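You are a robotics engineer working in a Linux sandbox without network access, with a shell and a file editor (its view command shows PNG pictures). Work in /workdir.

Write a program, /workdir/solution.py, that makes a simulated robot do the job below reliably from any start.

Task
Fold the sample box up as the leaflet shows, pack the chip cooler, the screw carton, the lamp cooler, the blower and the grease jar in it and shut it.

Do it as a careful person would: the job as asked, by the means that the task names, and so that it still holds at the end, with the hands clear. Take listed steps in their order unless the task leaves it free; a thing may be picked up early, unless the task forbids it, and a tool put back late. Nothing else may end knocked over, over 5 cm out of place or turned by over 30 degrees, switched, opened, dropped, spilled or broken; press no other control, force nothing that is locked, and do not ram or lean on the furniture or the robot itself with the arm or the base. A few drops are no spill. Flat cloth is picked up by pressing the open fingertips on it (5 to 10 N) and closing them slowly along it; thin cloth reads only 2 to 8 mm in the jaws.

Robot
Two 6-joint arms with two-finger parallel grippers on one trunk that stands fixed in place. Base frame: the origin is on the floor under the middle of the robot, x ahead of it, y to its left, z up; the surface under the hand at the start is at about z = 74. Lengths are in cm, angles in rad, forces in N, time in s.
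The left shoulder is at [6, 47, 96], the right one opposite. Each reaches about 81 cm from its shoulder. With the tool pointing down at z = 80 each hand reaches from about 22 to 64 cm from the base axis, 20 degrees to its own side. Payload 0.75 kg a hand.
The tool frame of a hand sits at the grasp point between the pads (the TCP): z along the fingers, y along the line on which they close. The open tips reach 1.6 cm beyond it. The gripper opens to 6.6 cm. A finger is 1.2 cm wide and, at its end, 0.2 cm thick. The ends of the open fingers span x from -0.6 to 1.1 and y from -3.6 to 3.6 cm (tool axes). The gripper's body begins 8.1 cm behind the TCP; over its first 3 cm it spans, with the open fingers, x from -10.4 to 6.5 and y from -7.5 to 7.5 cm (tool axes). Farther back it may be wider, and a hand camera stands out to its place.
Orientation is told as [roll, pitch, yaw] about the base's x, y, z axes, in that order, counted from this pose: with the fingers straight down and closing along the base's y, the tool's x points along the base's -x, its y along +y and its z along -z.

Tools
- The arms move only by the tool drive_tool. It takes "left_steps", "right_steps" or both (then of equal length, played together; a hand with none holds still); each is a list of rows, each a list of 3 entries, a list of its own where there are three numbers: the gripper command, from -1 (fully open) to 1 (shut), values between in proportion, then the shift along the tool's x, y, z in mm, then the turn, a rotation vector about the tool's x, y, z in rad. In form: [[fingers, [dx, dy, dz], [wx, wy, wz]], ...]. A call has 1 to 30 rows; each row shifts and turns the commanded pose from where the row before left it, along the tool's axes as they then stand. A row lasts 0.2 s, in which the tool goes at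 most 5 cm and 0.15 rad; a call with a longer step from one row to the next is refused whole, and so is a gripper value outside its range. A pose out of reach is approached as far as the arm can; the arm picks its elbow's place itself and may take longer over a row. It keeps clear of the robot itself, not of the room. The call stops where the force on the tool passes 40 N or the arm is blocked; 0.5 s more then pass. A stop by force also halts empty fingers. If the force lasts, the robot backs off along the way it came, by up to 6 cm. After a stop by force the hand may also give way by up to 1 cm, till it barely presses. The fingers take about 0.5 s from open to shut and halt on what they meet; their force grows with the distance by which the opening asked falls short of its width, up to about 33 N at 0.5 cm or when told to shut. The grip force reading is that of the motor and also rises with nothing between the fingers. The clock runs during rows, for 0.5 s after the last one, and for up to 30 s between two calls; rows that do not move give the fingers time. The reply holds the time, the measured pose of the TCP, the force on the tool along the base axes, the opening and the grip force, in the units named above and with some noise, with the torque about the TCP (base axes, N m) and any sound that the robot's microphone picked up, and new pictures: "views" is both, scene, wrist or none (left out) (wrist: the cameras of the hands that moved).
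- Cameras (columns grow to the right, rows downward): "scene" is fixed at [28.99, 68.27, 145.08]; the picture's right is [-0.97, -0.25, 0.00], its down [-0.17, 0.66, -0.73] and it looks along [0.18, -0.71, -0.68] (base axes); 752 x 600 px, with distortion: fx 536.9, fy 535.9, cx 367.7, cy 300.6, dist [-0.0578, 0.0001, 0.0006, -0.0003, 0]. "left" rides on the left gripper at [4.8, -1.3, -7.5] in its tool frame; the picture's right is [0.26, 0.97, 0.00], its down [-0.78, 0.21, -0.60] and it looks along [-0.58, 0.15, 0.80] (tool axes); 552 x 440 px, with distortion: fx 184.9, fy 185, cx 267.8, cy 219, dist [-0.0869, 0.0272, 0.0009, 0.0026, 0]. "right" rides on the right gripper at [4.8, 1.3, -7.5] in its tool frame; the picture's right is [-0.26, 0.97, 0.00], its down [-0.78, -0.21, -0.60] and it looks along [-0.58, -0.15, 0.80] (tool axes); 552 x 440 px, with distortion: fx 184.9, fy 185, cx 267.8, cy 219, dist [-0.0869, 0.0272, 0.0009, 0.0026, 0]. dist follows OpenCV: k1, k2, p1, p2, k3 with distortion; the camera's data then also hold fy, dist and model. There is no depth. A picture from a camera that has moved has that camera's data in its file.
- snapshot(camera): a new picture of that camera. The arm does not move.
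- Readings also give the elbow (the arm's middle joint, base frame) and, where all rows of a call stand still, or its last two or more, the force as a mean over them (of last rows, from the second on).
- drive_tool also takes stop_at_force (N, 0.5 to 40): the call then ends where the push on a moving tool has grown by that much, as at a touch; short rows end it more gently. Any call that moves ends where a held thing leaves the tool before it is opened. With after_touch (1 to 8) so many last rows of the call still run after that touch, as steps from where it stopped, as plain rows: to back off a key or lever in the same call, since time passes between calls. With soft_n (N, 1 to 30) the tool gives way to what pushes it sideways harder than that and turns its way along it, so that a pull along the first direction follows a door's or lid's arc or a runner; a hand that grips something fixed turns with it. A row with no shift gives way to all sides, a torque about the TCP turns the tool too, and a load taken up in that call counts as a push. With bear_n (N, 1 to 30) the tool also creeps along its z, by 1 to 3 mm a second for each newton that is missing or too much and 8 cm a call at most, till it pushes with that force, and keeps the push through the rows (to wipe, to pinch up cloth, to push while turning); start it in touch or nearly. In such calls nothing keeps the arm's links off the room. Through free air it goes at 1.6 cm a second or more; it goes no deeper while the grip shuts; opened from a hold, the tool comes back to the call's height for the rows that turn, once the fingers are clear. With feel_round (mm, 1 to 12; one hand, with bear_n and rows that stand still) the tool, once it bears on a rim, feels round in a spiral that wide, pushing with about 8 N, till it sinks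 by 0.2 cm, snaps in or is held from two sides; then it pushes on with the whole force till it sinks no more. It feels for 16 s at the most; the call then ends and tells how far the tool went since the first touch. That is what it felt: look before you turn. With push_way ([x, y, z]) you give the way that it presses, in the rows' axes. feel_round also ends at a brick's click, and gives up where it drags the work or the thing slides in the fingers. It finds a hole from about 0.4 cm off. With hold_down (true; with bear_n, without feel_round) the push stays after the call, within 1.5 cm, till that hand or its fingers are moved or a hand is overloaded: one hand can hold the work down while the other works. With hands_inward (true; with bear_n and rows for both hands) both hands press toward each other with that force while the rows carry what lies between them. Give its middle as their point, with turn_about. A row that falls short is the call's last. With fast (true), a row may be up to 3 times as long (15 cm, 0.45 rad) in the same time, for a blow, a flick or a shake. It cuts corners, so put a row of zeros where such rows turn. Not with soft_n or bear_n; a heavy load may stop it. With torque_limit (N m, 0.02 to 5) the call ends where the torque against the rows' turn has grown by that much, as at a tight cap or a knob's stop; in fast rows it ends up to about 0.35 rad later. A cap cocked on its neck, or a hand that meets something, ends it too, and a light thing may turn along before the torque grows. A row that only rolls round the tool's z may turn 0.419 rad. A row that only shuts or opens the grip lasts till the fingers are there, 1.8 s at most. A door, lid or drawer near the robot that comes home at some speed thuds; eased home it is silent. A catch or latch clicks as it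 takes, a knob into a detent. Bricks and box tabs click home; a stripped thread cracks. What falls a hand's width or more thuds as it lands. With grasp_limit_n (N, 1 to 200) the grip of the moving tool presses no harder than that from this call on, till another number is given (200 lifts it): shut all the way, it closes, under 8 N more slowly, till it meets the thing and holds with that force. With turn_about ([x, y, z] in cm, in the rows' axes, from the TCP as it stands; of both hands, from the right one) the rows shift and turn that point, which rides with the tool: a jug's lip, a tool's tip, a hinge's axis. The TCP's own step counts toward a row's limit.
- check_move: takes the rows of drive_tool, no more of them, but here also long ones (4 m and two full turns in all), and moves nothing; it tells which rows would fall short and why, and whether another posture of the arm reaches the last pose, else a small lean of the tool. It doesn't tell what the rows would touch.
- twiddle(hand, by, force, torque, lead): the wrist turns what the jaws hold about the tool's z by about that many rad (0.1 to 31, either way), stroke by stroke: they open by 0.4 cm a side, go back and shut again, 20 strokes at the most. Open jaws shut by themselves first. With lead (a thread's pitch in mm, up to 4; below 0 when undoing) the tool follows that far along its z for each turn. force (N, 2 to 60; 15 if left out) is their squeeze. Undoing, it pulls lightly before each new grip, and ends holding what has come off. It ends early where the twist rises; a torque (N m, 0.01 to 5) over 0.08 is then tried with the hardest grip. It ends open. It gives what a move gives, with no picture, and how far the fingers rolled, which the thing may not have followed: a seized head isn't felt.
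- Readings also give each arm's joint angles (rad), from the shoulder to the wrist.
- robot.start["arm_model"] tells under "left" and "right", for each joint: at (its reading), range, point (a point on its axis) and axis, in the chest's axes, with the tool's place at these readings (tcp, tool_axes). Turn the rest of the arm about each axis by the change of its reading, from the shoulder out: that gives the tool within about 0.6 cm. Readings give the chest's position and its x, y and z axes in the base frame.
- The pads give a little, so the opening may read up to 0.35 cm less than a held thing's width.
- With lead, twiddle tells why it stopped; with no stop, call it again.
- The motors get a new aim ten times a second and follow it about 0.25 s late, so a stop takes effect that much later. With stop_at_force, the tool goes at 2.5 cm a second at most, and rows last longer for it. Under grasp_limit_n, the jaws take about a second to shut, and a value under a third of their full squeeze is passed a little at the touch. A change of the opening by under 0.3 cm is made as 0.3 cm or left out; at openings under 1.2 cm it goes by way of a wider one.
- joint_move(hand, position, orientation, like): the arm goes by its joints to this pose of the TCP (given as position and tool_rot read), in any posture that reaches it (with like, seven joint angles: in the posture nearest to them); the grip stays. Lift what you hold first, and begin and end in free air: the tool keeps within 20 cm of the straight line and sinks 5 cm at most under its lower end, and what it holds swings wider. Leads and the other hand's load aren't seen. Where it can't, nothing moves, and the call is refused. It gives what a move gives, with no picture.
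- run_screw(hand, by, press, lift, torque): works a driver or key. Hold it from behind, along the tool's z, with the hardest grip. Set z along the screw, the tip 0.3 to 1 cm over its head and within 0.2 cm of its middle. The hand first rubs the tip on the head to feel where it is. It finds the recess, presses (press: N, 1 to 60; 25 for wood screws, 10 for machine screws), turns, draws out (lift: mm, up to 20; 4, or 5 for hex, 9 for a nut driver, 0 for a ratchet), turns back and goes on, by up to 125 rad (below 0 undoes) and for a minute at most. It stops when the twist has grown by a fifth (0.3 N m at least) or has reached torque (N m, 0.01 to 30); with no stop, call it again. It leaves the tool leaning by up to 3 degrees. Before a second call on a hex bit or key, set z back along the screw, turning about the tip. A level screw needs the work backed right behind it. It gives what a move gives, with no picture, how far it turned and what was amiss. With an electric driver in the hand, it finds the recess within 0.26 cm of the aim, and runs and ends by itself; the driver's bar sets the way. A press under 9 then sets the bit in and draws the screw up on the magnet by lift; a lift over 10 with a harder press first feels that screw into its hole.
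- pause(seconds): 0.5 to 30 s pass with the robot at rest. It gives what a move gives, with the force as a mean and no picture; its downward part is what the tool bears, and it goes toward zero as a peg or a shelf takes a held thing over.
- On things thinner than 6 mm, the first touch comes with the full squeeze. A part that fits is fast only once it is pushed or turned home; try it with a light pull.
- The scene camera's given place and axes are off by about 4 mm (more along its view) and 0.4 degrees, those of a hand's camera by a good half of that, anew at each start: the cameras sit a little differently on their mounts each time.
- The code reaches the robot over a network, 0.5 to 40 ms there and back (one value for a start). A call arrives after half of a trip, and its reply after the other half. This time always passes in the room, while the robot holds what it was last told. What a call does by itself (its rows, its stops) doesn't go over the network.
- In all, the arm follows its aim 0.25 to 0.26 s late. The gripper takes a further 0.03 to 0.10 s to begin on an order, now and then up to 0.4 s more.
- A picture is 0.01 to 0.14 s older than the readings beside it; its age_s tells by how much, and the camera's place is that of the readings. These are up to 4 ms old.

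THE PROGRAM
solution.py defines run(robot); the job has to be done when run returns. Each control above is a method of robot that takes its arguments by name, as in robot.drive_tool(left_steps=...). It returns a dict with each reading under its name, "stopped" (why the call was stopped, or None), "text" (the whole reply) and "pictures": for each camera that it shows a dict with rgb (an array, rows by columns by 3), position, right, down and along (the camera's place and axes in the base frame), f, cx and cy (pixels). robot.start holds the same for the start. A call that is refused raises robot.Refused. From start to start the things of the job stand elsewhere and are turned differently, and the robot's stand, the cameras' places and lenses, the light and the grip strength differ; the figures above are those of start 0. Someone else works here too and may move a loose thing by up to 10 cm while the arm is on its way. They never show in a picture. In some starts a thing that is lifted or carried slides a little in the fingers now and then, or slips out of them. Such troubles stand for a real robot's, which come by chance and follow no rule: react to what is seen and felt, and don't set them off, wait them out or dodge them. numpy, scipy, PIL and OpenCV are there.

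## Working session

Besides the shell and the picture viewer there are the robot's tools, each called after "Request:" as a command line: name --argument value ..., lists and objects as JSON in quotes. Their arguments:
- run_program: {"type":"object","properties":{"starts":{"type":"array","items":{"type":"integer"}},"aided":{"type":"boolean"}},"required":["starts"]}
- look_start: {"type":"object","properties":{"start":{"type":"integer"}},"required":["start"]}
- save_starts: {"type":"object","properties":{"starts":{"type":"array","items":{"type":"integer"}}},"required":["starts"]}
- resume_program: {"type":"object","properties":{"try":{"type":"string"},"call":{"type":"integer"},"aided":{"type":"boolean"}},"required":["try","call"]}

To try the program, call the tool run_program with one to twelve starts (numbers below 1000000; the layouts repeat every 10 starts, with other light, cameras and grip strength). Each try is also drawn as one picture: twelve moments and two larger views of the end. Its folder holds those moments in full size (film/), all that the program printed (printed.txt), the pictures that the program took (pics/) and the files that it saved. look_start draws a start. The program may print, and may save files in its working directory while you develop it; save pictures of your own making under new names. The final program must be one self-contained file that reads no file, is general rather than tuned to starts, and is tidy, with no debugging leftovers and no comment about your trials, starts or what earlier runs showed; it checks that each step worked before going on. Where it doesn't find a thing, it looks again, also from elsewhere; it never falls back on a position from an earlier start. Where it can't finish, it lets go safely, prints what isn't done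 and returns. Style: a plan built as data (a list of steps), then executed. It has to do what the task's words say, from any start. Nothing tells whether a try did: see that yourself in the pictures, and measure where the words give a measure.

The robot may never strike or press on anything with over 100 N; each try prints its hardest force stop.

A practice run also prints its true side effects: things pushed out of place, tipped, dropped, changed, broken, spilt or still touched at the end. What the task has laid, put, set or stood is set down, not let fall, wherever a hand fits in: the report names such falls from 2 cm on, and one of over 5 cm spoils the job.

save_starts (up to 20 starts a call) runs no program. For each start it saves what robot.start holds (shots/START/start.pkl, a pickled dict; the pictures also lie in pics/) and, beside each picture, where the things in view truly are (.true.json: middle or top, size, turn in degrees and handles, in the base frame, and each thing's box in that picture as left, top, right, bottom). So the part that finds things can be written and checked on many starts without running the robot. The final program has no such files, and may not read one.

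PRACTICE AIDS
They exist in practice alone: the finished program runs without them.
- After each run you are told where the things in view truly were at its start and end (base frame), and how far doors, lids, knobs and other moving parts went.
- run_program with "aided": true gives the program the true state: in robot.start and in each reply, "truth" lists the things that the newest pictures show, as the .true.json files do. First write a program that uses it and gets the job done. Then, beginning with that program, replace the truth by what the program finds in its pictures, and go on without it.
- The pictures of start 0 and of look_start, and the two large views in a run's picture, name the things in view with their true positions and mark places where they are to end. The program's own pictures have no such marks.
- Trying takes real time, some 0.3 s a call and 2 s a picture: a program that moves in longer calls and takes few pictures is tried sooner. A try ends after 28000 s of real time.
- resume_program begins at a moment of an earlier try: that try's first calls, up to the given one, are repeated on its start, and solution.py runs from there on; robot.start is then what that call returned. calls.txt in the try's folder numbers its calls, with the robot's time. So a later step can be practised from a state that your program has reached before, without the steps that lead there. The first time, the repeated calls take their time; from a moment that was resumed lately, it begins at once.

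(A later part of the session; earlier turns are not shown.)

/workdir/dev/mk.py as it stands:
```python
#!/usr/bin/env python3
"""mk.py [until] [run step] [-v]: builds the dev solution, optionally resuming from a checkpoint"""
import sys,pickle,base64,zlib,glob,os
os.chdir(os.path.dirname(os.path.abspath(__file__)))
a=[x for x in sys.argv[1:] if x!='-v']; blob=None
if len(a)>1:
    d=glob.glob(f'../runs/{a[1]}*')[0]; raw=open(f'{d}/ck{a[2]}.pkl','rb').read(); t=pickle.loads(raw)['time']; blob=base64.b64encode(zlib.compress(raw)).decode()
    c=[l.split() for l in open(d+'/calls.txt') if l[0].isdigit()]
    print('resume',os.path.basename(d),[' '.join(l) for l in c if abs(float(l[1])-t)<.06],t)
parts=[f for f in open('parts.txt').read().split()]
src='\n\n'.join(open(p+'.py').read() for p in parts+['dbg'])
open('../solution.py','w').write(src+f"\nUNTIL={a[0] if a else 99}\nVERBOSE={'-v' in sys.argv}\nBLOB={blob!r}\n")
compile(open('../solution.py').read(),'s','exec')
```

```bash
cd /workdir/dev; cat fold.py walls.py dbg.py
```

```text
def under_blank(tip, near, hold, lean):
    """The station at which the near edge of a blank, tipped about its far crease, lies this far up the outer finger's pad."""
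    edge = ry(-rad(tip)) @ ([2 * HX, 0, 0] + ry(-rad(near)) @ [WALL, 0, -FLOOR])
    return *(edge - ry(-rad(lean)) @ [0, 0, hold])[::2] - [2 * HX, 0], lean, OPEN


def pinch_side(tip, lean):
    """The station at which the jaws pinch the near side of a tipped blank."""
    return *(ry(-rad(tip)) @ [2 * HX, 0, 0] + ry(-rad(lean)) @ [0, 0, 2.7])[::2] - [2 * HX, 0], lean, 0


class Folder(Holder):
    """Gets the two sides off the table and folds them up."""

    def pin_far(s, tip, work):
        """The right hand pins the far side by its crease, clear of the blank as it will be tipped."""
        arm, flat = s.right, ['far', 'far_front', 'far_back']
        things = np.vstack([s.things(NAMES), xf(s.tipped(np.eye(4), tip), skin(s.box.frames(), flat))])
        spot = xf(s.box.pose, [HX + 1.4, -7.0, FLOOR])
        s.press(arm, s.press_pose(arm, [tip_pose(R, spot) for R in s.slants(arm, spot, (20, 30, 37, 44), (-15, 0, 15, 30, 45, 60), 30)], work, things))

    def edge_path(s, at, flip):
        """Poses in which the outer finger comes down by the near edge, takes it up, gets under it, and the jaws pinch the side."""
        near = s.box['near'] * (s.box['near'] > 6)
        least = WALL * math.sin(rad(near))
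        stations = [under_blank(tip, near, max(least, hold), lean) for tip, hold, lean in
                    ((0, 0, -11), (5, 0.1, -15), (11, 0.5, -27), (17, 1.5, -38), (23, 2.6, -42))]
        stations = [(WALL + 0.8, -FLOOR, -11, OPEN)] + stations + [pinch_side(24, -42), pinch_side(12, -28), pinch_side(0, -15)]
        return [astride(crease(s.box.frames(), 'near', at), *station, flip, 1) for station in stations]

    def take_blank(s, places):
        """Pins the flat blank and tips it up by its near edge, which takes little force, till the left hand can pinch the side."""
        arm, pinned = s.left, None

        def cost(stance):
            path = s.edge_path(*stance)
            later = [s.moved_with_box(T, place) for T, place in zip((s.tipped(s.bent('near', path[-1], -50), 58), s.bent('near', path[-1], 69)), places)]
            return 4 * effort(arm, path[:2] + path[3::2] + later, s.things(NAMES)) + (stance[0] / 8) ** 2
        for attempt in range(8):
            stance = min(((at, flip) for at in ((0, 3, 6), (-2, 1.5, 4.5))[attempt % 2] for flip in FLIPS), key=cost)
            note('stance', stance, round(cost(stance), 1))
            s.go(arm, raised(s.edge_path(*stance)[0], 7), width=OPEN, rest=1)
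            if pinned is None or np.linalg.norm(s.box.state[:2] - pinned) > 0.6:
                s.unhold(s.right)
                s.pin_far(26, s.edge_path(*stance)[::2])
                pinned = s.box.state[:2].copy()
            s.look(arm, slid=0.5)
            path, arm.finger = s.edge_path(*stance), stance[1]
            inward = (8 + attempt % 3 if s.box['near'] < 10 else 2) * s.box.pose[:3, 0]
            s.rig.move({arm: raised(path[0], 1.0)}, free=True)
            s.rig.move({arm: path[0]}, speed=0.4, push={arm: [0, 0, -6]})
            s.rig.move({arm: path[1]}, speed=0.3, push={arm: inward + [0, 0, -4]})
            s.rig.move({arm: path[1]}, push={arm: inward})
            s.rig.move({arm: path[2:4]}, speed=0.6, push={arm: 0.8 * inward})
            where(s, arm, 'lifted')
            s.rig.move({arm: path[4:6]}, speed=0.8, push={arm: [0, 0, 0]})
            where(s, arm, 'scooped')
            s.rig.move({arm: [blend(*path[5:7], t) for t in (0, 0, 0.3, 0.6, 1, 1)]}, width=np.linspace(5.5, 0, 6), grasp_limit_n=200, rest=2)
            where(s, arm, 'pinch')
            arm.finger = 0
            if 0.08 < arm.gap < 0.45:
                s.unhold(s.right)
                s.rig.move({arm: path[7:]}, speed=1.5, rest=1)
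                s.box.expect('near', 73, 5)
                s.box.expect('far', 10, 8)
                s.look(s.right)
                return
            s.rig.move({arm: backed(arm.aim, 4)}, width=OPEN)
            s.go(arm, raised(path[0], 9), rest=1)
            s.box.expect('near', 15, 20)
            s.look(arm)
        raise Failed('the flat box could not be lifted off the table')

    def crease_far(s, place):
        """Tips the blank by its pinched near side while the far one is pinned, so that the far side stays off the table."""
        arm = s.left
        s.drag(arm, place)

        def tip(T, *stations):
            return [s.tipped(s.bent('near', T, -bend), angle) for angle, bend in stations]
        for attempt in range(3):
            T, most = arm.aim, 58 + 4 * attempt
            s.pin_far(most, [T] + tip(T, (30, 35), (most, 50)))
            s.rig.move({arm: tip(T, *[(a, min(50, 1.1 * a)) for a in np.linspace(0, most, 7)[1:]])}, speed=1.6, push={arm: [0, 0, -1.5]}, rest=2)
            where(s, arm, 'tipped')
            s.rig.move({arm: tip(T, (45, 48), (33, 36))}, speed=2, push={arm: [0, 0, 0]})
            s.unhold(s.right)
            s.rig.move({arm: tip(T, (22, 24), (11, 12), (0, 0))}, speed=2, rest=1)
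            s.box.expect('far', rest_after(most), 12)
            s.look(s.right)
            if s.box['far'] > 17:
                s.park(s.right)
                return
        raise Failed('the far side could not be creased')

    def turn_side(s, name, place, then=None):
        """Pinches a raised side and bends it far over, so that it springs back to nearly upright."""
        arm = s.left

        def swing(T, last):
            R = crease(s.box.frames(), name, 0)[:3, :3].T @ T[:3, 2]
            return [s.bent(name, T, a) for a in np.linspace(0, last - 90 - math.degrees(math.atan2(R[0], -R[2])), 7)]
        for attempt in range(3):
            if arm.width:
                s.carry(place, [2.5, 3, 6])
                s.take_wall(arm, [name], lambda handle, T: 3 * effort(arm, swing(T, 144)[::3]), depth=2.7)
            else:
                s.drag(arm, place)
                s.look(slid=1.0)
            path = swing(arm.aim, 144 + 2 * attempt)
            s.rig.move({arm: path}, speed=1.5, rest=2)
            where(s, arm, 'over')
            s.rig.move({arm: path[-2:0:-1]}, speed=2)
            if then:
                s.drag(arm, then)
            s.leave_wall(arm)
            s.box.expect(name, 76, 8)
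            s.look(arm)
            if s.box[name] > 70:
                return
        raise Failed(f'the {name} side does not stay up')

    def far_stroke(s, at, flip):
        """Poses and openings in which the inner fingertip pins the floor while the outer one takes the far side up and over."""
        angle, u = max(0.0, s.box['far']), -1.0
        hold = WALL * math.sin(rad(angle + 3)) - u * math.sin(rad(3))
        stations = [(u, p, gap_for(WALL, p + math.degrees(math.asin(min(1, (hold - u * math.sin(rad(p))) / WALL))), u, p)) for p in (-3, 4, 10, 16)]
        gap = stations[-1][2]
        stations = [(u - 0.3, -3, OPEN)] + stations + [(-0.6, 13, 0.75 * gap), (-0.4, 10, 0.5 * gap), (-0.35, 10, 0.25 * gap), (-0.35, 14, 0.5), (-0.35, 28, 0.5)]
        return [astride(crease(s.box.frames(), 'far', at), u, 0.1, p, g, flip) for u, p, g in stations], [g for u, p, g in stations]

    def lift_far(s, rest, place):
        """Raises the creased far side until it stands high enough to be pinched."""
        arm = s.left
        for stroke in range(5):
            if s.box['far'] > rest:
                return
            s.carry(place, [4, 4, 8])
            things = s.things(['far', 'far_front', 'far_back'])

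            def cost(stance):
                poses = s.far_stroke(*stance)[0][::3]
                return 2 * effort(arm, poses, things) + 0.01 * stance[0] ** 2 + 0.03 * abs(arm.joints(poses[0], None)[0][5] - arm.q[5])
            stance = min(((at, flip) for at in np.linspace(-6, 6, 7) for flip in FLIPS), key=cost)
            s.go(arm, raised(s.far_stroke(*stance)[0][0], 8), width=OPEN, rest=1)
            s.look(arm)
            (path, gaps), arm.finger, H = s.far_stroke(*stance), -stance[1], crease(s.box.frames(), 'far', stance[0])
            s.rig.move({arm: raised(path[0], 1.0)}, free=True)
            s.rig.move({arm: path[0]}, speed=0.4)
            s.rig.move({arm: path[:1] * 2}, push={arm: [0, 0, -18]})
            s.rig.move({arm: path[1]}, width=gaps[1] - 0.2, speed=0.3, grasp_limit_n=200)
            tell(s, arm, H, stance[1], 'pinned')
            s.rig.move({arm: path[2:5]}, width=np.array(gaps[2:5]) - 0.25, speed=0.8)
            tell(s, arm, H, stance[1], 'leant')
            s.rig.move({arm: path[5:9]}, width=gaps[5:8] + [0], speed=0.4, rest=1)
            tell(s, arm, H, stance[1], 'shut')
            s.rig.move({arm: path[9]}, speed=1.2, push={arm: [0, 0, -5]}, rest=1)
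            tell(s, arm, H, stance[1], 'over')
            s.rig.move({arm: raised(path[7], 0.5)}, width=3.5, push={arm: [0, 0, 0]})
            arm.finger = 0
            s.rig.move({arm: raised(path[1], 8)}, width=OPEN, rest=1)
            s.box.expect('far', 50, 18)
            s.look(arm, slid=1.5)
        raise Failed('the far side could not be raised')
def on_inner(front, curl, d, off=0.0):
    """Where a point lies across the front crease: d along the inner wall and off its outer face."""
    rim = np.interp(curl, [0, 26, 123, 180], [0, 12, 14, 75])
    a = np.radians([front, front + rim, front + curl, front + curl - 90])
    return np.array([np.cos(a), np.sin(a)]) @ [WALL, 0.67, d, off]


def pinch_inner(front, curl):
    return *on_inner(front, curl, 2.9), front + curl - 90, 0


def squeeze_inner(front, curl, lean):
    """The station at which one fingertip bears on the inner wall and the other on the front wall."""
    u, w = on_inner(front, curl, 3.4, CARD / 2)
    a = rad(front)
    return u, w, lean, min(5.5, (CARD / 2 - u * math.sin(a) + w * math.cos(a)) / math.sin(a - rad(lean)))


class Builder(Folder):
    """The folds for which one hand holds the box down while the other works."""

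    def ear_sweep(s, name, R, first, last):
        """Tool poses that take a fingertip round with an ear's outer face."""
        spot = np.sign(np.mean(OUTLINES[IX[name]], 0)) * [HX + 2.8, 12.7]
        return [tip_pose(R, xf(s.box.frames(**{name: a})[IX[name]], [*spot, -0.8])) for a in np.linspace(first, last, 2 + int(abs(last - first) / 20))]

    def fold_ears(s, end, rest):
        """Turns in the two ears at one end of the box."""
        arm, names, ways = s.right if end == 'front' else s.left, ['far_' + end, 'near_' + end], {}
        inward = s.box.pose[:3, 1] * (1 if end == 'front' else -1)
        for name in names:
            things, spots = s.things([name]), [T[:3, 3] for T in s.ear_sweep(name, np.eye(3), -15, 130)[::2]]

            def cost(R):
                poses = [tip_pose(R, p + TIP) for p in spots]
                return sum(strain(arm, T, things) + short_of(finger_gap(T, 0, things), 1.0, 0.5) for T in poses) + \
                    strain(arm, backed(poses[0], 7)) + 6 * abs(R[:, 2] @ s.box.pose[:3, 0]) + 2 * short_of(R[:, 2] @ inward, 0.55, 0.3)
            ways[name] = min(s.slants(arm, spots[1], (25, 35, 45)), key=cost)
            note('ear', name, round(cost(ways[name]), 1), np.round(s.box.pose[:3, :3].T @ ways[name], 1).T.tolist())
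        s.hold(s.other(arm), 5.0 if end == 'front' else -5.0, [T for n in names for T in s.ear_sweep(n, ways[n], -15, 130)[::2]])
        for name in names:
            bend = bend_for(rest) - 5
            for attempt in range(4):
                path = s.ear_sweep(name, ways[name], s.box[name] - 18, bend)
                s.go(arm, backed(path[0], 6), width=0)
                s.rig.move({arm: path}, speed=1.2)
                where(s, arm, name)
                back = s.ear_sweep(name, ways[name], bend, rest - 20)
                s.rig.move({arm: back + [raised(back[-1], 7)]}, speed=2.5, rest=1)
                s.box.expect(name, rest, 20)
                s.box.expect(PANELS[name][0], s.box[PANELS[name][0]], 4)
                s.look(arm, slid=0.5)
                if s.box[name] > rest - 7:
                    break
                bend = min(bend + 8, 168)
            else:
                raise Failed(f'the {name} ear does not stay in')
        s.unhold(s.other(arm))

    def set_upright(s, name):
        """Pinches a side upright once more, so that it stays as steep as its crease allows."""
        s.take_wall(s.left, [name])
        s.leave_wall(s.left)
        s.look(s.left)

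    def front_path(s, at, flip, stations, finger):
        H = crease(s.box.frames(), 'front', at)
        return [astride(H, *station, flip, finger) for station in stations]

    def front_stance(s, spots, stations, finger):
        things = s.things(['front', 'rim', 'inner'])

        def cost(option):
            path = s.front_path(*option, stations, finger)
            return 3 * effort(s.right, path, things) + 0.02 * option[0] ** 2
        best = min([(at, flip) for at in spots for flip in FLIPS], key=cost)
        note('front', best, round(cost(best), 1))
        return best

    def scoop_front(s):
        """Tips the box by its near side so that a finger gets under the front flap, and pinches the flap."""
        arm = s.right
        scoop = [(13.5, 0.9, -45, 6), (9.3, 0.9, -45, 6), (*on_inner(20, 25, 2.9, CARD / 2), -45, 6)]
        stance = s.front_stance((-5, -3), scoop + [pinch_inner(5, 60), pinch_inner(5, 110)], 1)
        for attempt in range(4):
            s.go(arm, raised(s.front_path(*stance, scoop[:1], 1)[0], 5), width=6)
            _, T = s.take_wall(s.left, ['near'])
            s.rig.move({s.left: s.tipped(T, 13 + 2 * attempt)}, speed=1.2)
            s.rig.move({arm: s.front_path(*stance, scoop[:2], 1)}, speed=1.2, rest=1, views='scene')
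            where(s, arm, 'under')
            s.rig.move({arm: s.front_path(*stance, scoop[2:], 1), s.left: T}, speed=1.0)
            s.rig.move({arm: s.front_path(*stance, [pinch_inner(20, 25)] * 4, 1)}, width=np.linspace(4.5, 0, 4), grasp_limit_n=200, rest=1, views='scene')
            where(s, arm, 'pinched')
            s.leave_wall(s.left)
            if arm.gap > 0.08:
                for name, angle in (('front', 20), ('rim', 12), ('inner', 12)):
                    s.box.expect(name, angle, 8)
                return stance
            s.rig.move({arm: backed(arm.aim, 6)}, width=6)
            s.look(arm, s.left)
        raise Failed('the front flap could not be lifted off the table')

    def raise_front(s, place):
        """Creases the rim and the front wall by the pinched flap, and lets it back to where it stays."""
        arm, stance = s.right, s.scoop_front()
        path = [pinch_inner(*a) for a in ((20, 25), (8, 60), (5, 85), (5, 110), (15, 75), (40, 60), (65, 50), (32, 55))]
        s.box.state[:3] = place
        s.rig.move({arm: s.front_path(*stance, path[:5], 1)}, speed=1.5)
        where(s, arm, 'curled')
        s.hold(s.left, 4.0, s.front_path(*stance, path[4:7], 1))
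        stance = xf(inv(s.box.pose) @ arm.aim, TIP)[0], stance[1]
        s.rig.move({arm: s.front_path(*stance, path[5:7], 1)}, speed=1.2)
        where(s, arm, 'upright')
        s.rig.move({arm: s.front_path(*stance, path[7:], 1)}, speed=1.6)
        s.rig.move({arm: arm.aim}, width=3, rest=1)
        s.rig.move({arm: backed(arm.aim, 5)}, rest=1)
        for name, angle in (('front', 30), ('rim', 5), ('inner', 40)):
            s.box.expect(name, angle, 10)
        s.look(arm, slid=0.5)

    def roll_front(s):
        """Rolls the inner wall over the ears as the front wall rises, and squeezes it till its tabs click home."""
        arm = s.right
        rise = [(*on_inner(f, c, d, off), -50, g) for f, c, d, off, g in ((s.box['front'], 45, 1.3, 1.2, 0), (s.box['front'], 45, 1.3, 0.2, 0), (50, 48, 1.2, 0.2, 0), (70, 50, 1.4, 0.2, 3), (84, 54, 2.4, 0.2, 4.4))]
        rise += [squeeze_inner(*a) for a in ((88, 60, -52), (89, 78, -46), (90, 92, -38))]
        down = [squeeze_inner(*a) for a in ((90, 115, -26), (90, 135, -16), (90, 155, -8), (90, 178, 0))]
        stance = 4.0, -1
        if not s.left.push.any():
            s.hold(s.left, 4.0, s.front_path(*stance, rise[::2], -1))
        s.go(arm, backed(s.front_path(*stance, rise[:1], -1)[0], 5), width=0, rest=1)
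        s.rig.move({arm: s.front_path(*stance, rise[:-2], -1)}, width=[g[3] for g in rise[:-2]], speed=1.0, grasp_limit_n=200)
        s.rig.move({arm: s.front_path(*stance, rise[-2:], -1)}, width=[g[3] for g in rise[-2:]], speed=1.0, push={arm: [0, 0, -6]})
        where(s, arm, 'level')
        for name, angle in (('front', 90), ('rim', 9), ('inner', 80), ('near_front', 92), ('far_front', 92)):
            s.box.expect(name, angle, 4)
        poses = s.front_path(*stance, down, -1)
        s.unhold(s.left)
        s.take_wall(s.left, ['far'])
        s.leave_wall(s.left)
        s.take_wall(s.left, ['near'], lambda handle, T: crowding(s.left, T, arm, poses[-1:]))
        s.rig.move({arm: poses}, width=[g[3] for g in down], speed=1.0, rest=1)
        for squeeze in range(6):
            s.rig.move({arm: poses[-1]}, width=0, rest=2, push={arm: [0, 0, 0]})
            where(s, arm, 'shut')
            if arm.gap < 1.0:
                break
        s.leave_wall(s.left)
        for name, angle in (('rim', 55), ('inner', 122), ('near', 88), ('far', 88)):
            s.box.expect(name, angle, 4)

    def rim_press(s, pinch):
        """The easiest pose in which the left fingertips press on the rim beside the right hand's pinch, and its cost."""
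        poses = [s.box.pose @ tip_pose(frame(lean(0, slant), [flip, 0, 0]), [x, 0.7 - HY, WALL + 0.6])
                 for x in (-8, -6.5) for slant in (4, 12, 20, 28) for flip in FLIPS]
        costs = [strain(s.left, P) + crowding(s.left, P, s.right, [pinch]) for P in [s.left.pressing(T, 13 * (T[:3, 2] + [0, 0, -1])) for T in poses]]
        return poses[np.argmin(costs)], min(costs)

    def seat_front(s, place):
        """Presses the rim down, beside the light pinch that keeps the inner wall in, till both tabs click."""
        left, right = s.left, s.right
        s.drag(right, place)
        (T, cost), clicks = s.rim_press(right.aim), s.rig.clicks
        note('press', round(cost, 1), np.round(T[:3, 2], 2))
        s.go(left, raised(T, 5), width=0, rest=1)
        s.look(left, slid=0.5)
        T = s.rim_press(right.aim)[0]
        for attempt in range(5):
            spot = moved(T, s.box.pose[:3, 1] * (0, 0, 0.4, -0.4, 0)[attempt])
            s.rig.move({left: raised(spot, 1.5)}, push={left: [0, 0, 0]})
            s.rig.move({left: raised(spot, 0.3)}, speed=0.7)
            s.rig.move({left: [spot] * 3}, push={left: (11 + attempt / 2) * (T[:3, 2] + [0, 0, -1])})
            s.rig.move({right: right.aim}, width=1.4, grasp_limit_n=200, push={right: [0, 0, -4]}, rest=2)
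            where(s, left, 'pressed')
            for width, limit in ((0, 7), (1.5, 200), (0, 200)):
                if s.rig.clicks < clicks + 2:
                    s.rig.move({right: right.aim}, width=width, grasp_limit_n=limit, rest=2)
                    where(s, right, f'jaws {width}')
            if s.rig.clicks >= clicks + 2:
                break
        s.rig.move({left: raised(spot, 4)}, push={left: [0, 0, 0]})
        s.leave_wall(right)
        if s.rig.clicks < clicks + 2:
            raise Failed('the tabs of the front wall did not click')
        for name, angle in (('front', 89.5), ('rim', 81), ('inner', 98.5), ('near', 89), ('far', 89), ('near_front', 89.6), ('far_front', 89.6)):
            s.box.expect(name, angle, 0)
        s.look(left, right, slid=0.5)
import pickle,base64,zlib
TN={'near':'left side','far':'right side','near_front':'left front ear','far_front':'right front ear','near_back':'left back ear','far_back':'right back ear','front':'front wall','rim':'wall top','inner':'inner wall','back':'back wall','lid':'lid','near_wing':'left lid wing','far_wing':'right lid wing','tuck':'lid flap'}
TQ=np.zeros(15); TB=[0,0,0]; SHOTS=[]; BENCH=[]
def tq(r):
    for t in r.get('truth',[]):
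        if t['name']=='sample box': TB[:]=[*t['centre'][:2],t['yaw']]
        for k,v in TN.items():
            if t['name']=='sample box '+v: TQ[IX[k]]=t['now']
    return TQ
SH=dict(zip(NAMES,'B n f nF fF nB fB F R I K L nW fW T'.split()))
def angles(q): return ' '.join(f"{SH[n]}{v:.0f}" for n,v in zip(NAMES,q) if abs(v)>1)
LINES=[]; TEXT=[]
def note(*a):
    line=f"{BENCH[0].rig.last['time_s']:.0f} "+' '.join(map(str,a)); LINES.append(line)

def seen(s,sights,count,share,tries):
    q=tq(s.rig.robot.lasttruth); b=s.box.state
    note(f"look#{len(SHOTS)} {count} {share:.2f}{'' if tries==1 else ' x%d'%tries} {np.round(b[:3],1)} {angles(b[3:])} | d{np.round(b[:3]-TB,1)} {angles(q)}")
    SHOTS.append(dict(state=b.copy(),doubt=s.box.doubt.copy(),truth=(list(TB),q.copy()),views=[dict(png=cv2.imencode('.png',v.view.rgb)[1],T=v.view.T,K=v.view.K,d=v.view.d) for v in sights]))
def spotted(s,view,name,place,quality):
    t=[t for t in s.rig.robot.lasttruth.get('truth',[]) if t['name']==name]
    if SPOT: note('see',view.arm.hand[0] if view.arm else 's',name[:4],f'{quality:.2f}',None if place is None else np.round(place,1),*([np.round(t[0]['centre'],1),t[0]['yaw'],'tilt%s'%t[0].get('tilt')] if t else []))
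SPOT=False
def tell(s,a,H,flip,tag):
    T=inv(H)@a.now; i,o=[xf(T,[.38,k*flip*a.gap/2,1.6])[::2] for k in(-1,1)]; r=s.rig.last
    note(f"{tag} {np.round(i,1)} {np.round(o,1)} gap{a.gap} g{r[a.hand+'_grip_force']} F{np.round(a.force)}",angles(tq(r)),np.round(TB,1),'STOP' if r['stopped'] else '')
def torques(s,a,tag):
    r=s.rig.last; J=a.chain.jacobian(a.q); tau=J[:3].T@a.force/100+J[3:].T@np.array(r[a.hand+'_torque']); qc=a.chain.ik(a.cmd,a.q)[0]
    note(tag,'tau',np.round(tau,2),'K*dq',np.round((a.q-qc)*a.STIFF,2),'g',np.round(a.weight(a.q)[1:5],1),'way',a.way,'lever',np.round(J[2,1:3]),'err',np.round((a.q-a.q_aim)*1e3))
def where(s,a,tag):
    r=s.rig.last; B=inv(s.box.pose)
    note(f"{tag} {a.hand[0]} tip{np.round(xf(B@a.now,TIP),1)} err{np.round(xf(B@a.now,TIP)-xf(B@a.aim,TIP),1)} gap{a.gap} g{r[a.hand+'_grip_force']} F{np.round(a.force)}"+(f" o{s.other(a).force[2]:.0f}/{s.other(a).read[2,3]:.2f}" if s.other(a).push.any() else ''),angles(tq(r)),np.round(TB,1),'STOP' if r['stopped'] else '')
class Spy:
    def __init__(s,robot): s.robot=robot; s.start=robot.start; s.Refused=robot.Refused; s.lasttruth={}
    def __getattr__(s,k):
        f=getattr(s.robot,k)
        def call(**kw):
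            r=f(**kw)
            if 'truth' in r: s.lasttruth=r; tq(r)
            if r.get('stopped'): note('STOP',r['stopped'][:90])
            odd={a:b for a,b in r.items() if a not in s.start and a not in('stopped','truth','text','pictures','taken','stops so far') and 'mean' not in a and 'allow' not in a and not a.startswith('stopped')}
            if odd: note('ODD',k,str(odd)[:250])
            return r
        return call
def dump(o):
    if isinstance(o,(Arm,Rig,Bench,Box,Chain)): return {'@':type(o).__name__,**{k:dump(v) for k,v in o.__dict__.items() if k not in('robot','last','left','right','arms')}}
    return o
def checkpoint(s,k):
    pickle.dump(dict(step=k,time=s.rig.last['time_s'],bench=dump(s),arms={h:dump(a) for h,a in s.rig.arms.items()},TQ=TQ,TB=TB),open(f'ck{k}.pkl','wb'))
def load(d):
    if isinstance(d,dict) and '@' in d:
        o=object.__new__(Job if d['@']=='Job' else globals()[d['@']]); o.__dict__.update({k:load(v) for k,v in d.items() if k!='@'}); return o
    return d
def restore(robot,blob):
    c=pickle.loads(zlib.decompress(base64.b64decode(blob))); s=load(c['bench']); g=s.rig
    g.robot,g.last,g.arms=robot,robot.start,{h:load(a) for h,a in c['arms'].items()}
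    s.goods=getattr(s,'goods',{})
    g.clicks=getattr(g,'clicks',0); s.left,s.right=g.left,g.right=g.arms['left'],g.arms['right']; TQ[:]=c['TQ']; TB[:]=c['TB']
    for a in g.arms.values(): a.update(robot.start); a.finger=0; a.unsure=bool(np.abs(a.push).sum()==0 and (a.width>6 or a.now[2,3]>84))
    return s,c['step']
def run(robot):
    np.set_printoptions(suppress=True,linewidth=200)
    robot=Spy(robot)
    s,k0=restore(robot,BLOB) if BLOB else (Job(robot),0)
    BENCH[:]=[s]; SHOTS.clear(); LINES.clear()
    try:
        for k,(name,*args) in list(enumerate(PLAN))[k0:UNTIL]:
            note('==',k,name,*args); getattr(s,name)(*args); checkpoint(s,k+1)
    except Failed as e: print('FAILED',e)
    finally:
        pickle.dump(SHOTS,open('shots.pkl','wb')); open('notes.txt','w').write('\n'.join(LINES)+'\n')
        if VERBOSE: print('\n'.join(LINES[-3:]))
```

```bash
cd /workdir/dev; cat lid.py pack.py shut.py track.py; cat sm n
```

```text
# flap: (where along its crease it is worked, how far out and how slanting it is pinched, how far it is turned)
LID_FLAPS = {'near_wing': (25.8, 2.8, 0.2, 120), 'far_wing': (25.8, 2.8, 0.2, 120), 'tuck': (0.0, 1.9, 0.0, 108)}


class Lidder(Builder):
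    """The work on the lid, for which the right hand holds the box."""

    def lid_scoop(s, flip):
        """Tool poses in which the lower fingertip goes under the lid's end and takes it up."""
        stations = [(28.5, 0.9, -45), (23, 0.9, -45)] + [(r * math.cos(rad(a)), r * math.sin(rad(a)), 0.37 * a - 50) for a, r in
                                                          ((12, 23), (28, 23), (44, 23), (60, 23), (78, 23), (92, 21.5), (104, 19.5), (116, 19))]
        return [astride(crease(s.box.frames(), 'back', -2), *station, 6, flip, 1) for station in stations]

    def raise_lid(s, place):
        """Tips the box by its near side so that a finger gets under the lid, and bends the back wall upright."""
        left, right = s.left, s.right
        s.park(left, width=6)
        swept = skin(s.box.frames(back=90, lid=45), ['base', 'near', 'near_front', 'front', 'rim', 'inner'])
        s.take_wall(right, ['near'], lambda handle, T: 2 * effort(right, [T, s.moved_with_box(T, place)]) + short_of(body_gap(T, right.side, swept), 4))
        s.drag(right, place)
        grip = right.aim
        flip = min(FLIPS, key=lambda f: effort(left, s.lid_scoop(f)))
        note('lid', flip, round(effort(left, s.lid_scoop(flip)), 1))
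        for attempt in range(3):
            s.go(left, backed(s.lid_scoop(flip)[0], 6), width=6, rest=1)
            s.look(left, slid=0.5)
            path = s.lid_scoop(flip)
            s.rig.move({right: s.tipped(grip, 13 + 2 * attempt), left: path[0]}, speed=1.0, push={right: [0, 0, 0]}, rest=1)
            s.rig.move({left: path[1]}, speed=1.2, views='scene')
            where(s, left, 'under')
            s.rig.move({left: path[2], right: grip}, speed=1.2)
            s.rig.move({right: grip}, push={right: [0, 0, -10]})
            s.rig.move({left: path[3:]}, speed=2.0, rest=2)
            where(s, left, 'up')
            s.rig.move({left: path[-2:4:-1] + [backed(path[5], 7)]}, speed=2.5, rest=1)
            s.box.expect('back', 30, 6)
            s.box.expect('lid', 10, 15)
            s.box.expect('tuck', 0, 4)
            s.look(left, slid=0.5)
            if s.box['back'] + s.box['lid'] > 33:
                s.leave_wall(right)
                return
        raise Failed('the lid could not be raised')

    def flap_frame(s, name, flip, **angles):
        """A lid flap's crease, and in it the tool's axes when it points down the lid with the jaws across it."""
        F = s.box.frames(**angles)
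        H = crease(F, name, LID_FLAPS[name][0])
        return H, frame(-H[:3, :3].T @ F[IX['lid'], :3, 1], [0, 0, flip])

    def flap_turn(s, name, flip):
        """Tool poses in which the pinched flap is turned up; for the tuck the lid sinks meanwhile, which spares the wrist."""
        (at, radius, slant, last), path = LID_FLAPS[name], []
        for share in np.linspace(0, 1, 6):
            sink = share * (s.box['back'] + s.box['lid'] - 27) * (name == 'tuck')
            (H, R), turn = s.flap_frame(name, flip, lid=s.box['lid'] - sink), ry(-rad(s.box[name] + share * (last - s.box[name])))
            path.append(H @ tip_pose(turn @ frame(R[:, 2] - [slant, 0, 0], R[:, 1]), turn[:, 0] * radius))
        return path

    def wing_squeeze(s, name, flip):
        """Tool poses and openings in which one finger takes a raised wing on round and the other backs the lid."""
        (H, R), path, gaps = s.flap_frame(name, flip), [], []
        for angle, off, slack, roll in ((s.box[name], 1.8, 1.4, 48), (s.box[name], 0.4, 1.4, 48), (82, 0.2, 1.1, 46), (96, 0.2, 0.5, 42),
                                        (106, 0.2, 0.2, 37), (124, 0.2, 0.15, 28), (145, 0.2, 0.15, 17), (160, 0.2, 0.1, 10)):
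            front, (inward, _, across) = ry(-rad(angle))[:, 0] * 3.3 + [off, 0, 0.15 * (angle > 120)], (ry(rad(roll)) * [-1, 1, 1]).T
            gaps.append(min(OPEN, (front[2] + slack) / across[2]))
            path.append(H @ tip_pose(frame(R[:, 2] + 0.2 * inward, across * flip), front - across * gaps[-1] / 2 - 0.6 * inward))
        return path, gaps

    def fold_flap(s, name, rest):
        """Bends a wing or the tuck flat against the lid, so that it springs back to a right angle."""
        arm = s.left
        if not s.right.push.any():
            s.hold(s.right, 3.0, [T for n in LID_FLAPS for T in s.flap_turn(n, 1)[::5]])
        for attempt in range(6):
            if s.box[name] > rest:
                return
            turn = s.box[name] < 42

            def poses(flip):
                return s.flap_turn(name, flip) if turn else s.wing_squeeze(name, flip)[0]
            flip = min(FLIPS, key=lambda f: effort(arm, poses(f)) + 0.05 * abs(arm.joints(poses(f)[0], None)[0][5] - arm.q[5]))
            note('flap', name, turn, flip, round(effort(arm, poses(flip)), 1))
            s.go(arm, backed(poses(flip)[0], 10 if name != 'tuck' else 5), width=5, rest=1)
            s.look(arm, slid=0.5)
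            if turn:
                path = poses(flip)
                s.rig.move({arm: path[0]}, speed=1.5)
                s.rig.move({arm: path[:1] * 4}, width=np.linspace(3.6, 0, 4), grasp_limit_n=200, rest=1)
                where(s, arm, 'pinched')
                s.rig.move({arm: path[1:]}, speed=1.5, rest=2)
                where(s, arm, 'turned')
                s.rig.move({arm: path[-2:2:-1]}, speed=2)
                s.rig.move({arm: path[3]}, width=2.0, rest=1)
                s.box.expect(name, rest_after(LID_FLAPS[name][3]), 15)
            else:
                path, gaps = s.wing_squeeze(name, flip)
                s.rig.move({arm: path[0]}, width=gaps[0])
                s.rig.move({arm: path[1:3]}, width=gaps[1:3], speed=1.2, push={arm: -1.5 * s.flap_frame(name, flip)[0][:3, 0]})
                where(s, arm, 'square')
                s.rig.move({arm: path[3:6]}, width=gaps[3:6], speed=0.8)
                where(s, arm, 'half')
                s.rig.move({arm: path[6:]}, width=gaps[6:], speed=0.7, push={arm: [0, 0, 0]})
                s.rig.move({arm: path[-1]}, width=gaps[-1] - 0.3 * max(0, attempt - 1), rest=4)
                where(s, arm, 'squeezed')
                s.rig.move({arm: path[-2:1:-1] + [path[0]]}, width=gaps[-2:1:-1] + gaps[:1], speed=1.5)
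                s.box.expect(name, 88, 20)
            s.rig.move({arm: backed(arm.aim, 10 if name != 'tuck' else 5)}, speed=2.5, rest=1)
            s.box.expect('back', s.box['back'], 8)
            s.box.expect('lid', s.box['lid'], 5)
            s.box.expect('tuck', s.box['tuck'], max(5, s.box.doubt[3 + IX['tuck']]))
            s.look(arm, slid=0.5)
        raise Failed(f'the {name} does not stay bent')
SLOTS = {'chip cooler': (-5.0, -2.6), 'screw carton': (-5.0, 3.9), 'lamp cooler': (5.3, -2.9), 'blower': (5.3, 3.9), 'grease jar': (0.3, 0.4)}
HOLD_LOW, HOLD_HIGH = np.array([-8.2, -5.7]), np.array([8.2, 6.8])
PAD, CARRY = np.array([0.38, 0.0, 0.9]), 7.5


def grips(name, tilt):
    """The ways of holding a thing with the hand at this tilt, as tool poses in the thing's frame."""
    return [tip_pose(frame(lean(a + 90, tilt), lean(a, 90)), [0, 0, 1.2], PAD) for across in GOODS[name].across for a in (across, across + 180)]


def width_in(name, G):
    return np.ptp(GOODS[name].foot @ G[:2, 1])


class Packer(Lidder):
    """Puts the things into the open box with the right hand."""

    def jutting(s, name, place):
        """How far a thing at this place reaches beyond the part of the floor that the lid's flaps leave free."""
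        P = xf(inv(s.box.pose), good_points(name, place))[:, :2]
        return max((HOLD_LOW - P).max(), (P - HOLD_HIGH).max())

    def is_packed(s, name):
        return name in s.goods and s.jutting(name, s.goods[name]) < 0.7

    def free_places(s, name):
        """The places in the box, turned every way, that lie nearest a thing's slot and leave room round it."""
        others = s.things([n for n in NAMES if n != 'front'] + [name])
        spots = sorted(np.mgrid[-6:6.1:1.5, -3.5:4.6:1].reshape(2, -1).T, key=lambda p: np.linalg.norm(p - SLOTS[name]))
        for spot in [SLOTS[name]] + spots:
            places = [np.r_[xf(s.box.pose, [*spot, FLOOR]), s.box.state[2] + yaw] for yaw in range(0, 360, 15)]
            places = [p for p in places if s.jutting(name, p) < 0.25 and cdist(good_points(name, p)[:, :2], others[:, :2]).min() > 0.7]
            if places:
                return places
        raise Failed(f'there is no room for the {name}')

    def choose_grip(s, name, goals):
        """How to hold a thing and at which of the goals to set it down."""
        arm, start, things = s.right, good_pose(s.goods[name]), s.things(['base', name])

        def cost(T, opening):
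            near = things[np.linalg.norm(things - T[:3, 3], axis=1) < 22]
            near = np.vstack([near, things[:1]])
            return strain(arm, T, near) + strain(arm, raised(T, CARRY)) + short_of(finger_gap(T, opening, near), 0.9, 0.3)
        options = []
        for tilt in (-36, -27, -18, -9, 0, 9, 18, 27, 36):
            for taking, G in sorted(((cost(start @ G, min(OPEN, width_in(name, G) + 2)), G) for G in grips(name, tilt)), key=lambda o: o[0])[:3]:
                roll = arm.joints(start @ G, None)[0][5]
                for goal in goals:
                    T = good_pose(goal) @ G
                    turn = abs(arm.joints(T, None)[0][5] - roll)
                    options.append((taking + cost(T, width_in(name, G) + 0.9) + (tilt / 40) ** 2 + 0.1 * turn ** 2 + 50 * (turn > 2.2), G, goal, tilt, taking))
        best = min(options, key=lambda o: o[0])
        note('grip', name, round(best[0], 1), 'take', round(best[4], 1), 'tilt', best[3], 'across', round(math.degrees(math.atan2(best[1][1, 1], best[1][0, 1]))), np.round(best[2], 1))
        return best[1:3]

    def pick(s, name, G):
        """Takes a thing up, looking on the way down that it still lies where it was; returns whether it is held."""
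        arm, width, first = s.right, width_in(name, G), s.goods[name]
        s.go(arm, backed(good_pose(first) @ G, 7), width=min(OPEN, width + 2), rest=1, grasp_limit_n=200)
        for height in (3.8, 0):
            if name not in s.sight_goods(s.view('right'), [name]):
                del s.goods[name]
            if name not in s.goods or np.any(np.abs(s.goods[name] - first) > [1.2, 1.2, 1, 15]):
                note('moved', s.goods.get(name), first)
                return False
            T = good_pose(s.goods[name]) @ G
            r = s.rig.move({arm: backed(T, height)}, speed=1.2, rest=1)
        where(s, arm, 'at')
        if not r['stopped'] and arm.now[2, 3] < T[2, 3] + 0.7:
            s.rig.move({arm: T}, width=0, grasp_limit_n=GOODS[name].force, rest=1)
            where(s, arm, f'gripped {width:.1f}')
            if abs(arm.gap - width + 0.15) < 0.6:
                return True
            s.rig.move({arm: T}, width=min(OPEN, width + 2), grasp_limit_n=200, rest=2)
        s.rig.move({arm: backed(T, 7)})
        return False

    def put(s, name, G, goal):
        """Carries the held thing over the wall and sets it down; where it slips out, it is left to be found again."""
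        arm, T, width = s.right, good_pose(goal) @ G, s.right.gap
        del s.goods[name]
        for poses, speed in (([raised(arm.aim, CARRY)], 1.5), ([raised(T, CARRY)], 2.0), ([raised(T, 1.0)], 1.2), ([raised(T, -0.1)], 0.4)):
            r = s.rig.move({arm: poses}, speed=speed, rest=1, laden=True)
            where(s, arm, 'carry')
            if r['stopped'] or arm.gap < width - 1:
                break
        s.rig.move({arm: arm.aim}, width=min(OPEN, width + 1.1), grasp_limit_n=200, rest=2)
        s.rig.move({arm: raised(arm.aim, max(0, T[2, 3] + CARRY - arm.aim[2, 3]))}, speed=1.5)

    def pack(s, name):
        """Packs one thing, and sees that it lies well inside the box."""
        for attempt in range(8):
            s.search(name)
            if s.is_packed(name):
                return
            s.look(slid=1.0)
            G, goal = s.choose_grip(name, s.free_places(name))
            if s.pick(name, G):
                s.put(name, G, goal)
        raise Failed(f'the {name} is not in the box')
class Closer(Packer):
    """Shuts the box: the left hand brings the lid over and backs it, the right steers the tuck in."""

    def across_box(s, arm, tips, pitch, toward):
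        """Poses with the open fingertips side by side across the box at these points, pointing along it (y = toward)."""
        ways = [[s.box.pose @ tip_pose(frame(lean(90 * toward, 90 - pitch), [flip, 0, 0]), p) for p in tips] for flip in FLIPS]
        return min(ways, key=lambda poses: effort(arm, poses))

    def lid_push(s, flip, back, lid, d, pitch, gap, off=0.0):
        """The pose in which the upper fingertip touches the lid's back, d from its crease."""
        R = s.box.pose[:3, :3] @ frame(lean(-90, 90 - pitch), [0, 0, flip])
        spot = xf(s.box.frames(back=back, lid=lid)[IX['lid']], [0, 13.77 + d, -0.25 - off])
        return tip_pose(R, spot, TIP + [0, flip * gap / 2, 0])

    def tuck_push(s, flip, lid, angle, off):
        """The pose and opening in which one fingertip is on the tuck's face and the other on the lid's."""
        H, roll = crease(s.box.frames(lid=lid), 'tuck', 0), rad(28)
        front = ry(-rad(angle)) @ [2.8, 0, -0.2 - off]
        gap = max(3.5, (front[2] + 0.25 + off) / math.cos(roll))
        return H @ tip_pose(ry(roll) @ frame([-1, 0, 0], [0, 0, flip]), front, TIP + [0, flip * gap / 2, 0]), gap

    def lower_lid(s):
        """Raises the back wall and brings the lid down till the wings are in, with the left jaws astride its crease."""
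        left, right = s.left, s.right
        stop = s.across_box(right, [[0, -HY - 3, 5], [0, -HY - 0.7, 2.5]], 45, 1)
        back, lid = s.box['back'], s.box['lid']
        stations = [(back, lid, 22, 25, 2.5, 2.5), (back, lid, 15, 25, 2.5, 2.5), (back + 15, lid, 14, 28, 2.5), (65, lid, 12, 32, 3), (89, lid + 5, 11, 38, 3),
                    (89, lid + 5, 4.5, 40, 4), (89, 40, 4.5, 46, 5.3), (89, 65, 4.5, 54, 5.3)]
        flip = min(FLIPS, key=lambda f: effort(left, [s.lid_push(f, *station) for station in stations]))
        note('lower', flip, round(effort(left, [s.lid_push(flip, *station) for station in stations]), 1), round(effort(right, stop), 1))
        s.go(right, stop[0], width=OPEN)
        s.rig.move({right: stop[1]})
        path = [s.lid_push(flip, *station) for station in stations]
        s.go(left, path[0], width=2.5, margin=1)
        for part in (slice(1, 5), slice(5, 6), slice(6, 8)):
            s.rig.move({left: path[part]}, width=[station[4] for station in stations[part]], speed=1.5, rest=2)
            where(s, left, 'lid')
        s.rig.insist(left, 6)
        where(s, left, f'held {np.round(left.push,1)}')
        s.rig.move({right: backed(stop[0], 5)})
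        for name, angle, doubt in (('back', 88, 2), ('lid', 65, 6), ('near_back', 89, 0), ('far_back', 89, 0), ('near_wing', 90, 0), ('far_wing', 90, 0)):
            s.box.expect(name, angle, doubt)
        s.lid_flip = flip

    def tuck_in(s):
        """Bends the tuck in over the front wall and presses the lid home."""
        left, right = s.left, s.right
        flip = min(FLIPS, key=lambda f: effort(right, [s.tuck_push(f, lid, 90, 0)[0] for lid in (65, 78)]))
        note('tuck', flip, round(effort(right, [s.tuck_push(flip, lid, 90, 0)[0] for lid in (65, 78)]), 1))
        s.go(right, backed(s.tuck_push(flip, s.box['lid'], s.box['tuck'], 0)[0], 6), width=4, rest=1)
        s.look(right, left, slid=0.5)
        lid = s.box['lid']
        path, gaps = zip(*[s.tuck_push(flip, lid, *station) for station in ((s.box['tuck'], 1.0), (s.box['tuck'], 0), (75, 0), (92, 0), (108, 0))])
        s.rig.move({right: list(path[:2])}, width=gaps[:2], speed=1.5, grasp_limit_n=200)
        for T, gap, force in zip(path[2:], gaps[2:], (0.6, 0.7, 0.6)):
            s.rig.move({right: T}, width=gap, speed=0.7, push={right: right.push + force * s.box.pose[:3, 1]}, rest=1)
            where(s, right, 'bend')
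            s.rig.insist(right, 6)
            where(s, right, f'bent {np.round(right.push,1)}')
        s.look(right, slid=0.5)
        low = 168 - s.box['back']
        s.rig.move({right: s.tuck_push(flip, low, 108, 0)[0], left: s.lid_push(s.lid_flip, 89, 78, 4.5, 58, 5.3)}, speed=0.7, rest=2, views='both')
        where(s, right, 'entered')
        s.rig.move({right: backed(right.aim, 6), left: s.lid_push(s.lid_flip, 89, 88, 4.5, 62, 5.3)}, push={right: [0, 0, 0]}, speed=1.5, rest=2)
        where(s, left, 'down')
        for name, angle in (('lid', 88), ('tuck', 90)):
            s.box.expect(name, angle, 4)
        press = s.across_box(right, [[0, -6, WALL + h] for h in (5, 0.5)], 65, 1)
        s.go(right, press[0], width=OPEN)
        s.rig.move({right: press[1]}, speed=1.0)
        s.rig.move({right: [press[1]] * 2}, push={right: [0, 0, -8]}, rest=3)
        where(s, right, 'pressed')
        s.rig.move({right: press[0], left: backed(left.aim, 6)}, push={right: [0, 0, 0], left: [0, 0, 0]}, rest=3)
        where(s, right, 'free')
        s.look(right, left, slid=0.5)
def sides_of(P):
    return [(P[k % len(P)], P[(k + 1) % len(P)]) for k in range(6)]


FACES = np.array([[[[*a, z], [*b, z]] for a, b in sides_of(P)] for P in OUTLINES for z in (-CARD / 2, CARD / 2)])
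OWNER = np.repeat(np.arange(len(NAMES)), 2)


def cut_edges():
    """The blank's cut edges, which are brown: panel, both ends and the outward normal."""
    out = []
    for i, P in enumerate(OUTLINES):
        for a, b in sides_of(P)[:len(P)]:
            n = unit([b[1] - a[1], a[0] - b[0]])
            if not any(within(Q, ((a + b) / 2 + 0.03 * n)[None])[0] for Q in OUTLINES):
                out.append([i, *a, 0, *b, 0, *n, 0])
    out = np.array(out)
    return out[:, 0].astype(int), out[:, 1:].reshape(-1, 3, 3)


CUT_OWNER, CUT_LINES = cut_edges()


def units(V):
    return V / (np.linalg.norm(V, axis=-1, keepdims=True) + 1e-12)


def cover(F, eye, rays):
    """How deep (rad) each ray lies within the box's silhouette; below zero it misses the box."""
    M = F[OWNER]
    V = np.einsum('fij,fekj->kefi', M[:, :3, :3], FACES) + M[:, :3, 3] - eye
    N = units(np.cross(V[0], V[1])) * np.sign(np.sum(M[:, :3, 2] * V[0, 0], 1))[:, None]
    return (N.astype(np.float32).reshape(-1, 3) @ rays.T).reshape(6, len(M), -1).min(0).max(0)


def off_cut(F, eye, rays):
    """How far (rad) each ray passes from the nearest cut edge that faces the camera."""
    M = F[CUT_OWNER]
    A, B, out = np.einsum('fij,fkj->kfi', M[:, :3, :3], CUT_LINES)
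    A, B = A + M[:, :3, 3] - eye, B + M[:, :3, 3] - eye
    facing = np.sum(out * units(A + B), 1) < 0.1
    A, B = units(A[facing]), units(B[facing])
    N = units(np.cross(A, B))
    beyond = np.minimum(0, np.minimum(np.cross(N, A) @ rays.T, np.cross(B, N) @ rays.T))
    return np.hypot(N @ rays.T, beyond).min(0, initial=1.0)


class Sight:
    """What a picture tells of the box: rays to card and table, to their boundary and to brown edges."""

    def __init__(s, view):
        s.view, s.eye, s.pixel = view, view.T[:3, 3], 1 / view.K[0, 0]
        f = cv2.GaussianBlur(view.rgb.astype(np.float32), (0, 0), 1.0)
        rows, cols = np.mgrid[4:f.shape[0] - 4:7, 4:f.shape[1] - 4:7].reshape(2, -1)
        label, (rays, near) = view.card[rows, cols], s.cast(np.c_[cols, rows])
        keep = near & (np.abs(label) > 0.5)
        s.grid, s.label = rays[keep], label[keep]
        tint = f[..., 1] - f[..., 0]
        uv, n = s.ridges(np.hypot(*np.gradient(tint)), tint, 4.0)
        inside = uv - 4 * n
        good = (sample(view.green, uv + 3 * n) > 0.8) & (sample(view.card, inside) > 0.3) & (sample(view.light, uv - 2 * n) > 70)
        uv, n = [v[good][::1 + good.sum() // 600] for v in (uv, n)]
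        (s.edge, near), beyond = s.cast(uv), s.cast(uv + 2 * n)[0]
        s.edge, s.beyond = s.edge[near], beyond[near]
        s.band = np.linalg.norm(s.edge - s.beyond, axis=1)
        warm = (f[..., 0] - f[..., 2]) / (f[..., 0] + 20)
        thin = cv2.morphologyEx(np.maximum(warm, -0.03), cv2.MORPH_TOPHAT, np.ones((13, 13), np.uint8))
        crest = (thin > 0.08) & (view.light > 50) & (view.white < 220) & (thin >= 0.9 * cv2.dilate(thin, np.ones((3, 3), np.uint8)))
        uv = np.argwhere(crest)[:, ::-1]
        s.brown = s.cast(uv[::1 + len(uv) // 400])[0]

    def cast(s, uv):
        """Unit rays through pixels, and whether they meet the table where the work goes on."""
        d = units(s.view.rays(uv)) if len(uv) else np.zeros((0, 3))
        P = s.eye + d * ((TABLE - s.eye[2]) / np.minimum(d[:, 2], -1e-3))[:, None]
        return d.astype(np.float32), (P[:, 0] > 15) & (P[:, 0] < np.where(np.abs(P[:, 1]) < 24, 65, 72)) & (np.abs(P[:, 1]) < 61)

    @staticmethod
    def ridges(slope, tint, least):
        """Pixels where the tint changes fastest, and the way in which it grows."""
        at = np.argwhere(slope > least)
        uv = at[:, ::-1].astype(float)
        n = units(np.stack(np.gradient(tint)[::-1], -1)[at[:, 0], at[:, 1]])
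        a, b, c = [sample(slope, uv + k * n) for k in (-1, 0, 1)]
        top = (b >= a) & (b > c)
        return (uv + n * ((c - a) / (2 * (2 * b - a - c) + 1e-6))[:, None])[top], n[top]

    def score(s, F, blur):
        near = np.exp(-(off_cut(F, s.eye, s.brown) / blur) ** 2).sum()
        return s.label[cover(F, s.eye, s.grid) > 0].sum() + 0.15 * near

    def misses(s, F):
        return np.r_[cover(F, s.eye, s.beyond) + s.band, off_cut(F, s.eye, s.brown)] / s.pixel


class Box:
    """The box's place (x, y, yaw) and its crease angles, as last seen or expected."""

    def __init__(s, place):
        s.state = np.r_[place, np.zeros(len(NAMES))]
        s.doubt = np.zeros(len(s.state))

    def __getitem__(s, name):
        return s.state[3 + IX[name]]

    def expect(s, name, angle, doubt):
        s.state[3 + IX[name]], s.doubt[3 + IX[name]] = angle, doubt

    @property
    def pose(s):
        return box_pose(*s.state[:3])

    def frames(s, state=None, **angles):
        state = (s.state if state is None else state).copy()
        for name, angle in angles.items():
            state[3 + IX[name]] = angle
        return panel_frames(box_pose(*state[:3]), state[3:])

    def fit(s, sights, slid=1.5):
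        """Fits the state to the sights; returns how many boundary points agree with it, and their share."""
        s.doubt[:3] = slid, slid, 3 * slid
        free, start = np.flatnonzero(s.doubt > 0), s.state.copy()
        doubt = s.doubt[free]

        def state(x):
            full = start.copy()
            full[free] += x * doubt
            return full

        def worth(x, blur):
            F = s.frames(state(x))
            return sum(v.score(F, blur) for v in sights) - 1.5 * x @ x
        x = np.zeros(len(free))
        for size, blur in ((0.7, 0.06), (0.5, 0.05), (0.25, 0.03), (0.1, 0.02)):
            for k in np.flatnonzero(np.r_[[True] * 3, doubt[3:] > 4]):
                x = max((x + size * j * np.eye(len(x))[k] for j in range(-3, 4)), key=lambda c: worth(c, blur))
        for scale in (4.0, 1.5, 0.8):
            def residuals(c):
                F = s.frames(state(c))
                m = np.concatenate([v.misses(F) for v in sights]) / scale
                return np.r_[0.5 * m / np.sqrt(1 + m * m / 4), c]
            x = least_squares(residuals, x, jac=lambda c: slopes(residuals, c, 0.004), max_nfev=8).x
        J = slopes(residuals, x, 0.02)
        s.state, s.spread = state(x), np.zeros(len(start))
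        s.spread[free] = np.sqrt(np.diag(np.linalg.inv(J.T @ J))) * doubt
        s.doubt[free] = np.clip(3 * s.spread[free], 2, doubt)
        F = s.frames()
        m = np.abs(np.concatenate([v.misses(F)[:len(v.edge)] for v in sights]))
        return np.sum(m < 2), np.sum(m < 2) / max(1, np.sum(m < 20))


def slopes(f, x, step):
    y = f(x)
    return np.array([(f(x + step * e) - y) / step for e in np.eye(len(x))]).T
#!/usr/bin/env python3
"""sm RUN: one line a start: time of each step, stops, failure"""
import sys,glob,re
for d in sorted(glob.glob(f'/workdir/runs/{sys.argv[1]}*')):
    L=open(d+'/notes.txt').read().splitlines(); out=[]; steps=[(i,l) for i,l in enumerate(L) if ' == ' in l]
    for (i,l),(j,m) in zip(steps,steps[1:]+[(len(L),L[-1])]):
        st=sum('STOP row' in x or 'STOP stopped' in x for x in L[i:j] if 'left the tool' not in x)
        out.append(f"{l.split()[2]}:{int(m.split()[0])-int(l.split()[0])}"+'!'*st)
    p=open(d+'/printed.txt').read().strip().splitlines()
    print(d.split('/')[-1],' '.join(out[2:]),p[-1][:90] if p else '')
#!/bin/bash
# prints notes of the latest (or given) run
d=$(ls -d /workdir/runs/${1:-}* | tail -1); echo $d; cut -c1-${W:-190} $d/notes.txt | sed 's/np.float64//g; s/  */ /g; s/\[ /[/g; s/ \]/]/g; s/stopped in row/row/; s/: the force on the tool passed its limit at 40 N.*//'
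```

```bash
cd /workdir/dev; ./mk.py 8
```

```text
(no output)
```

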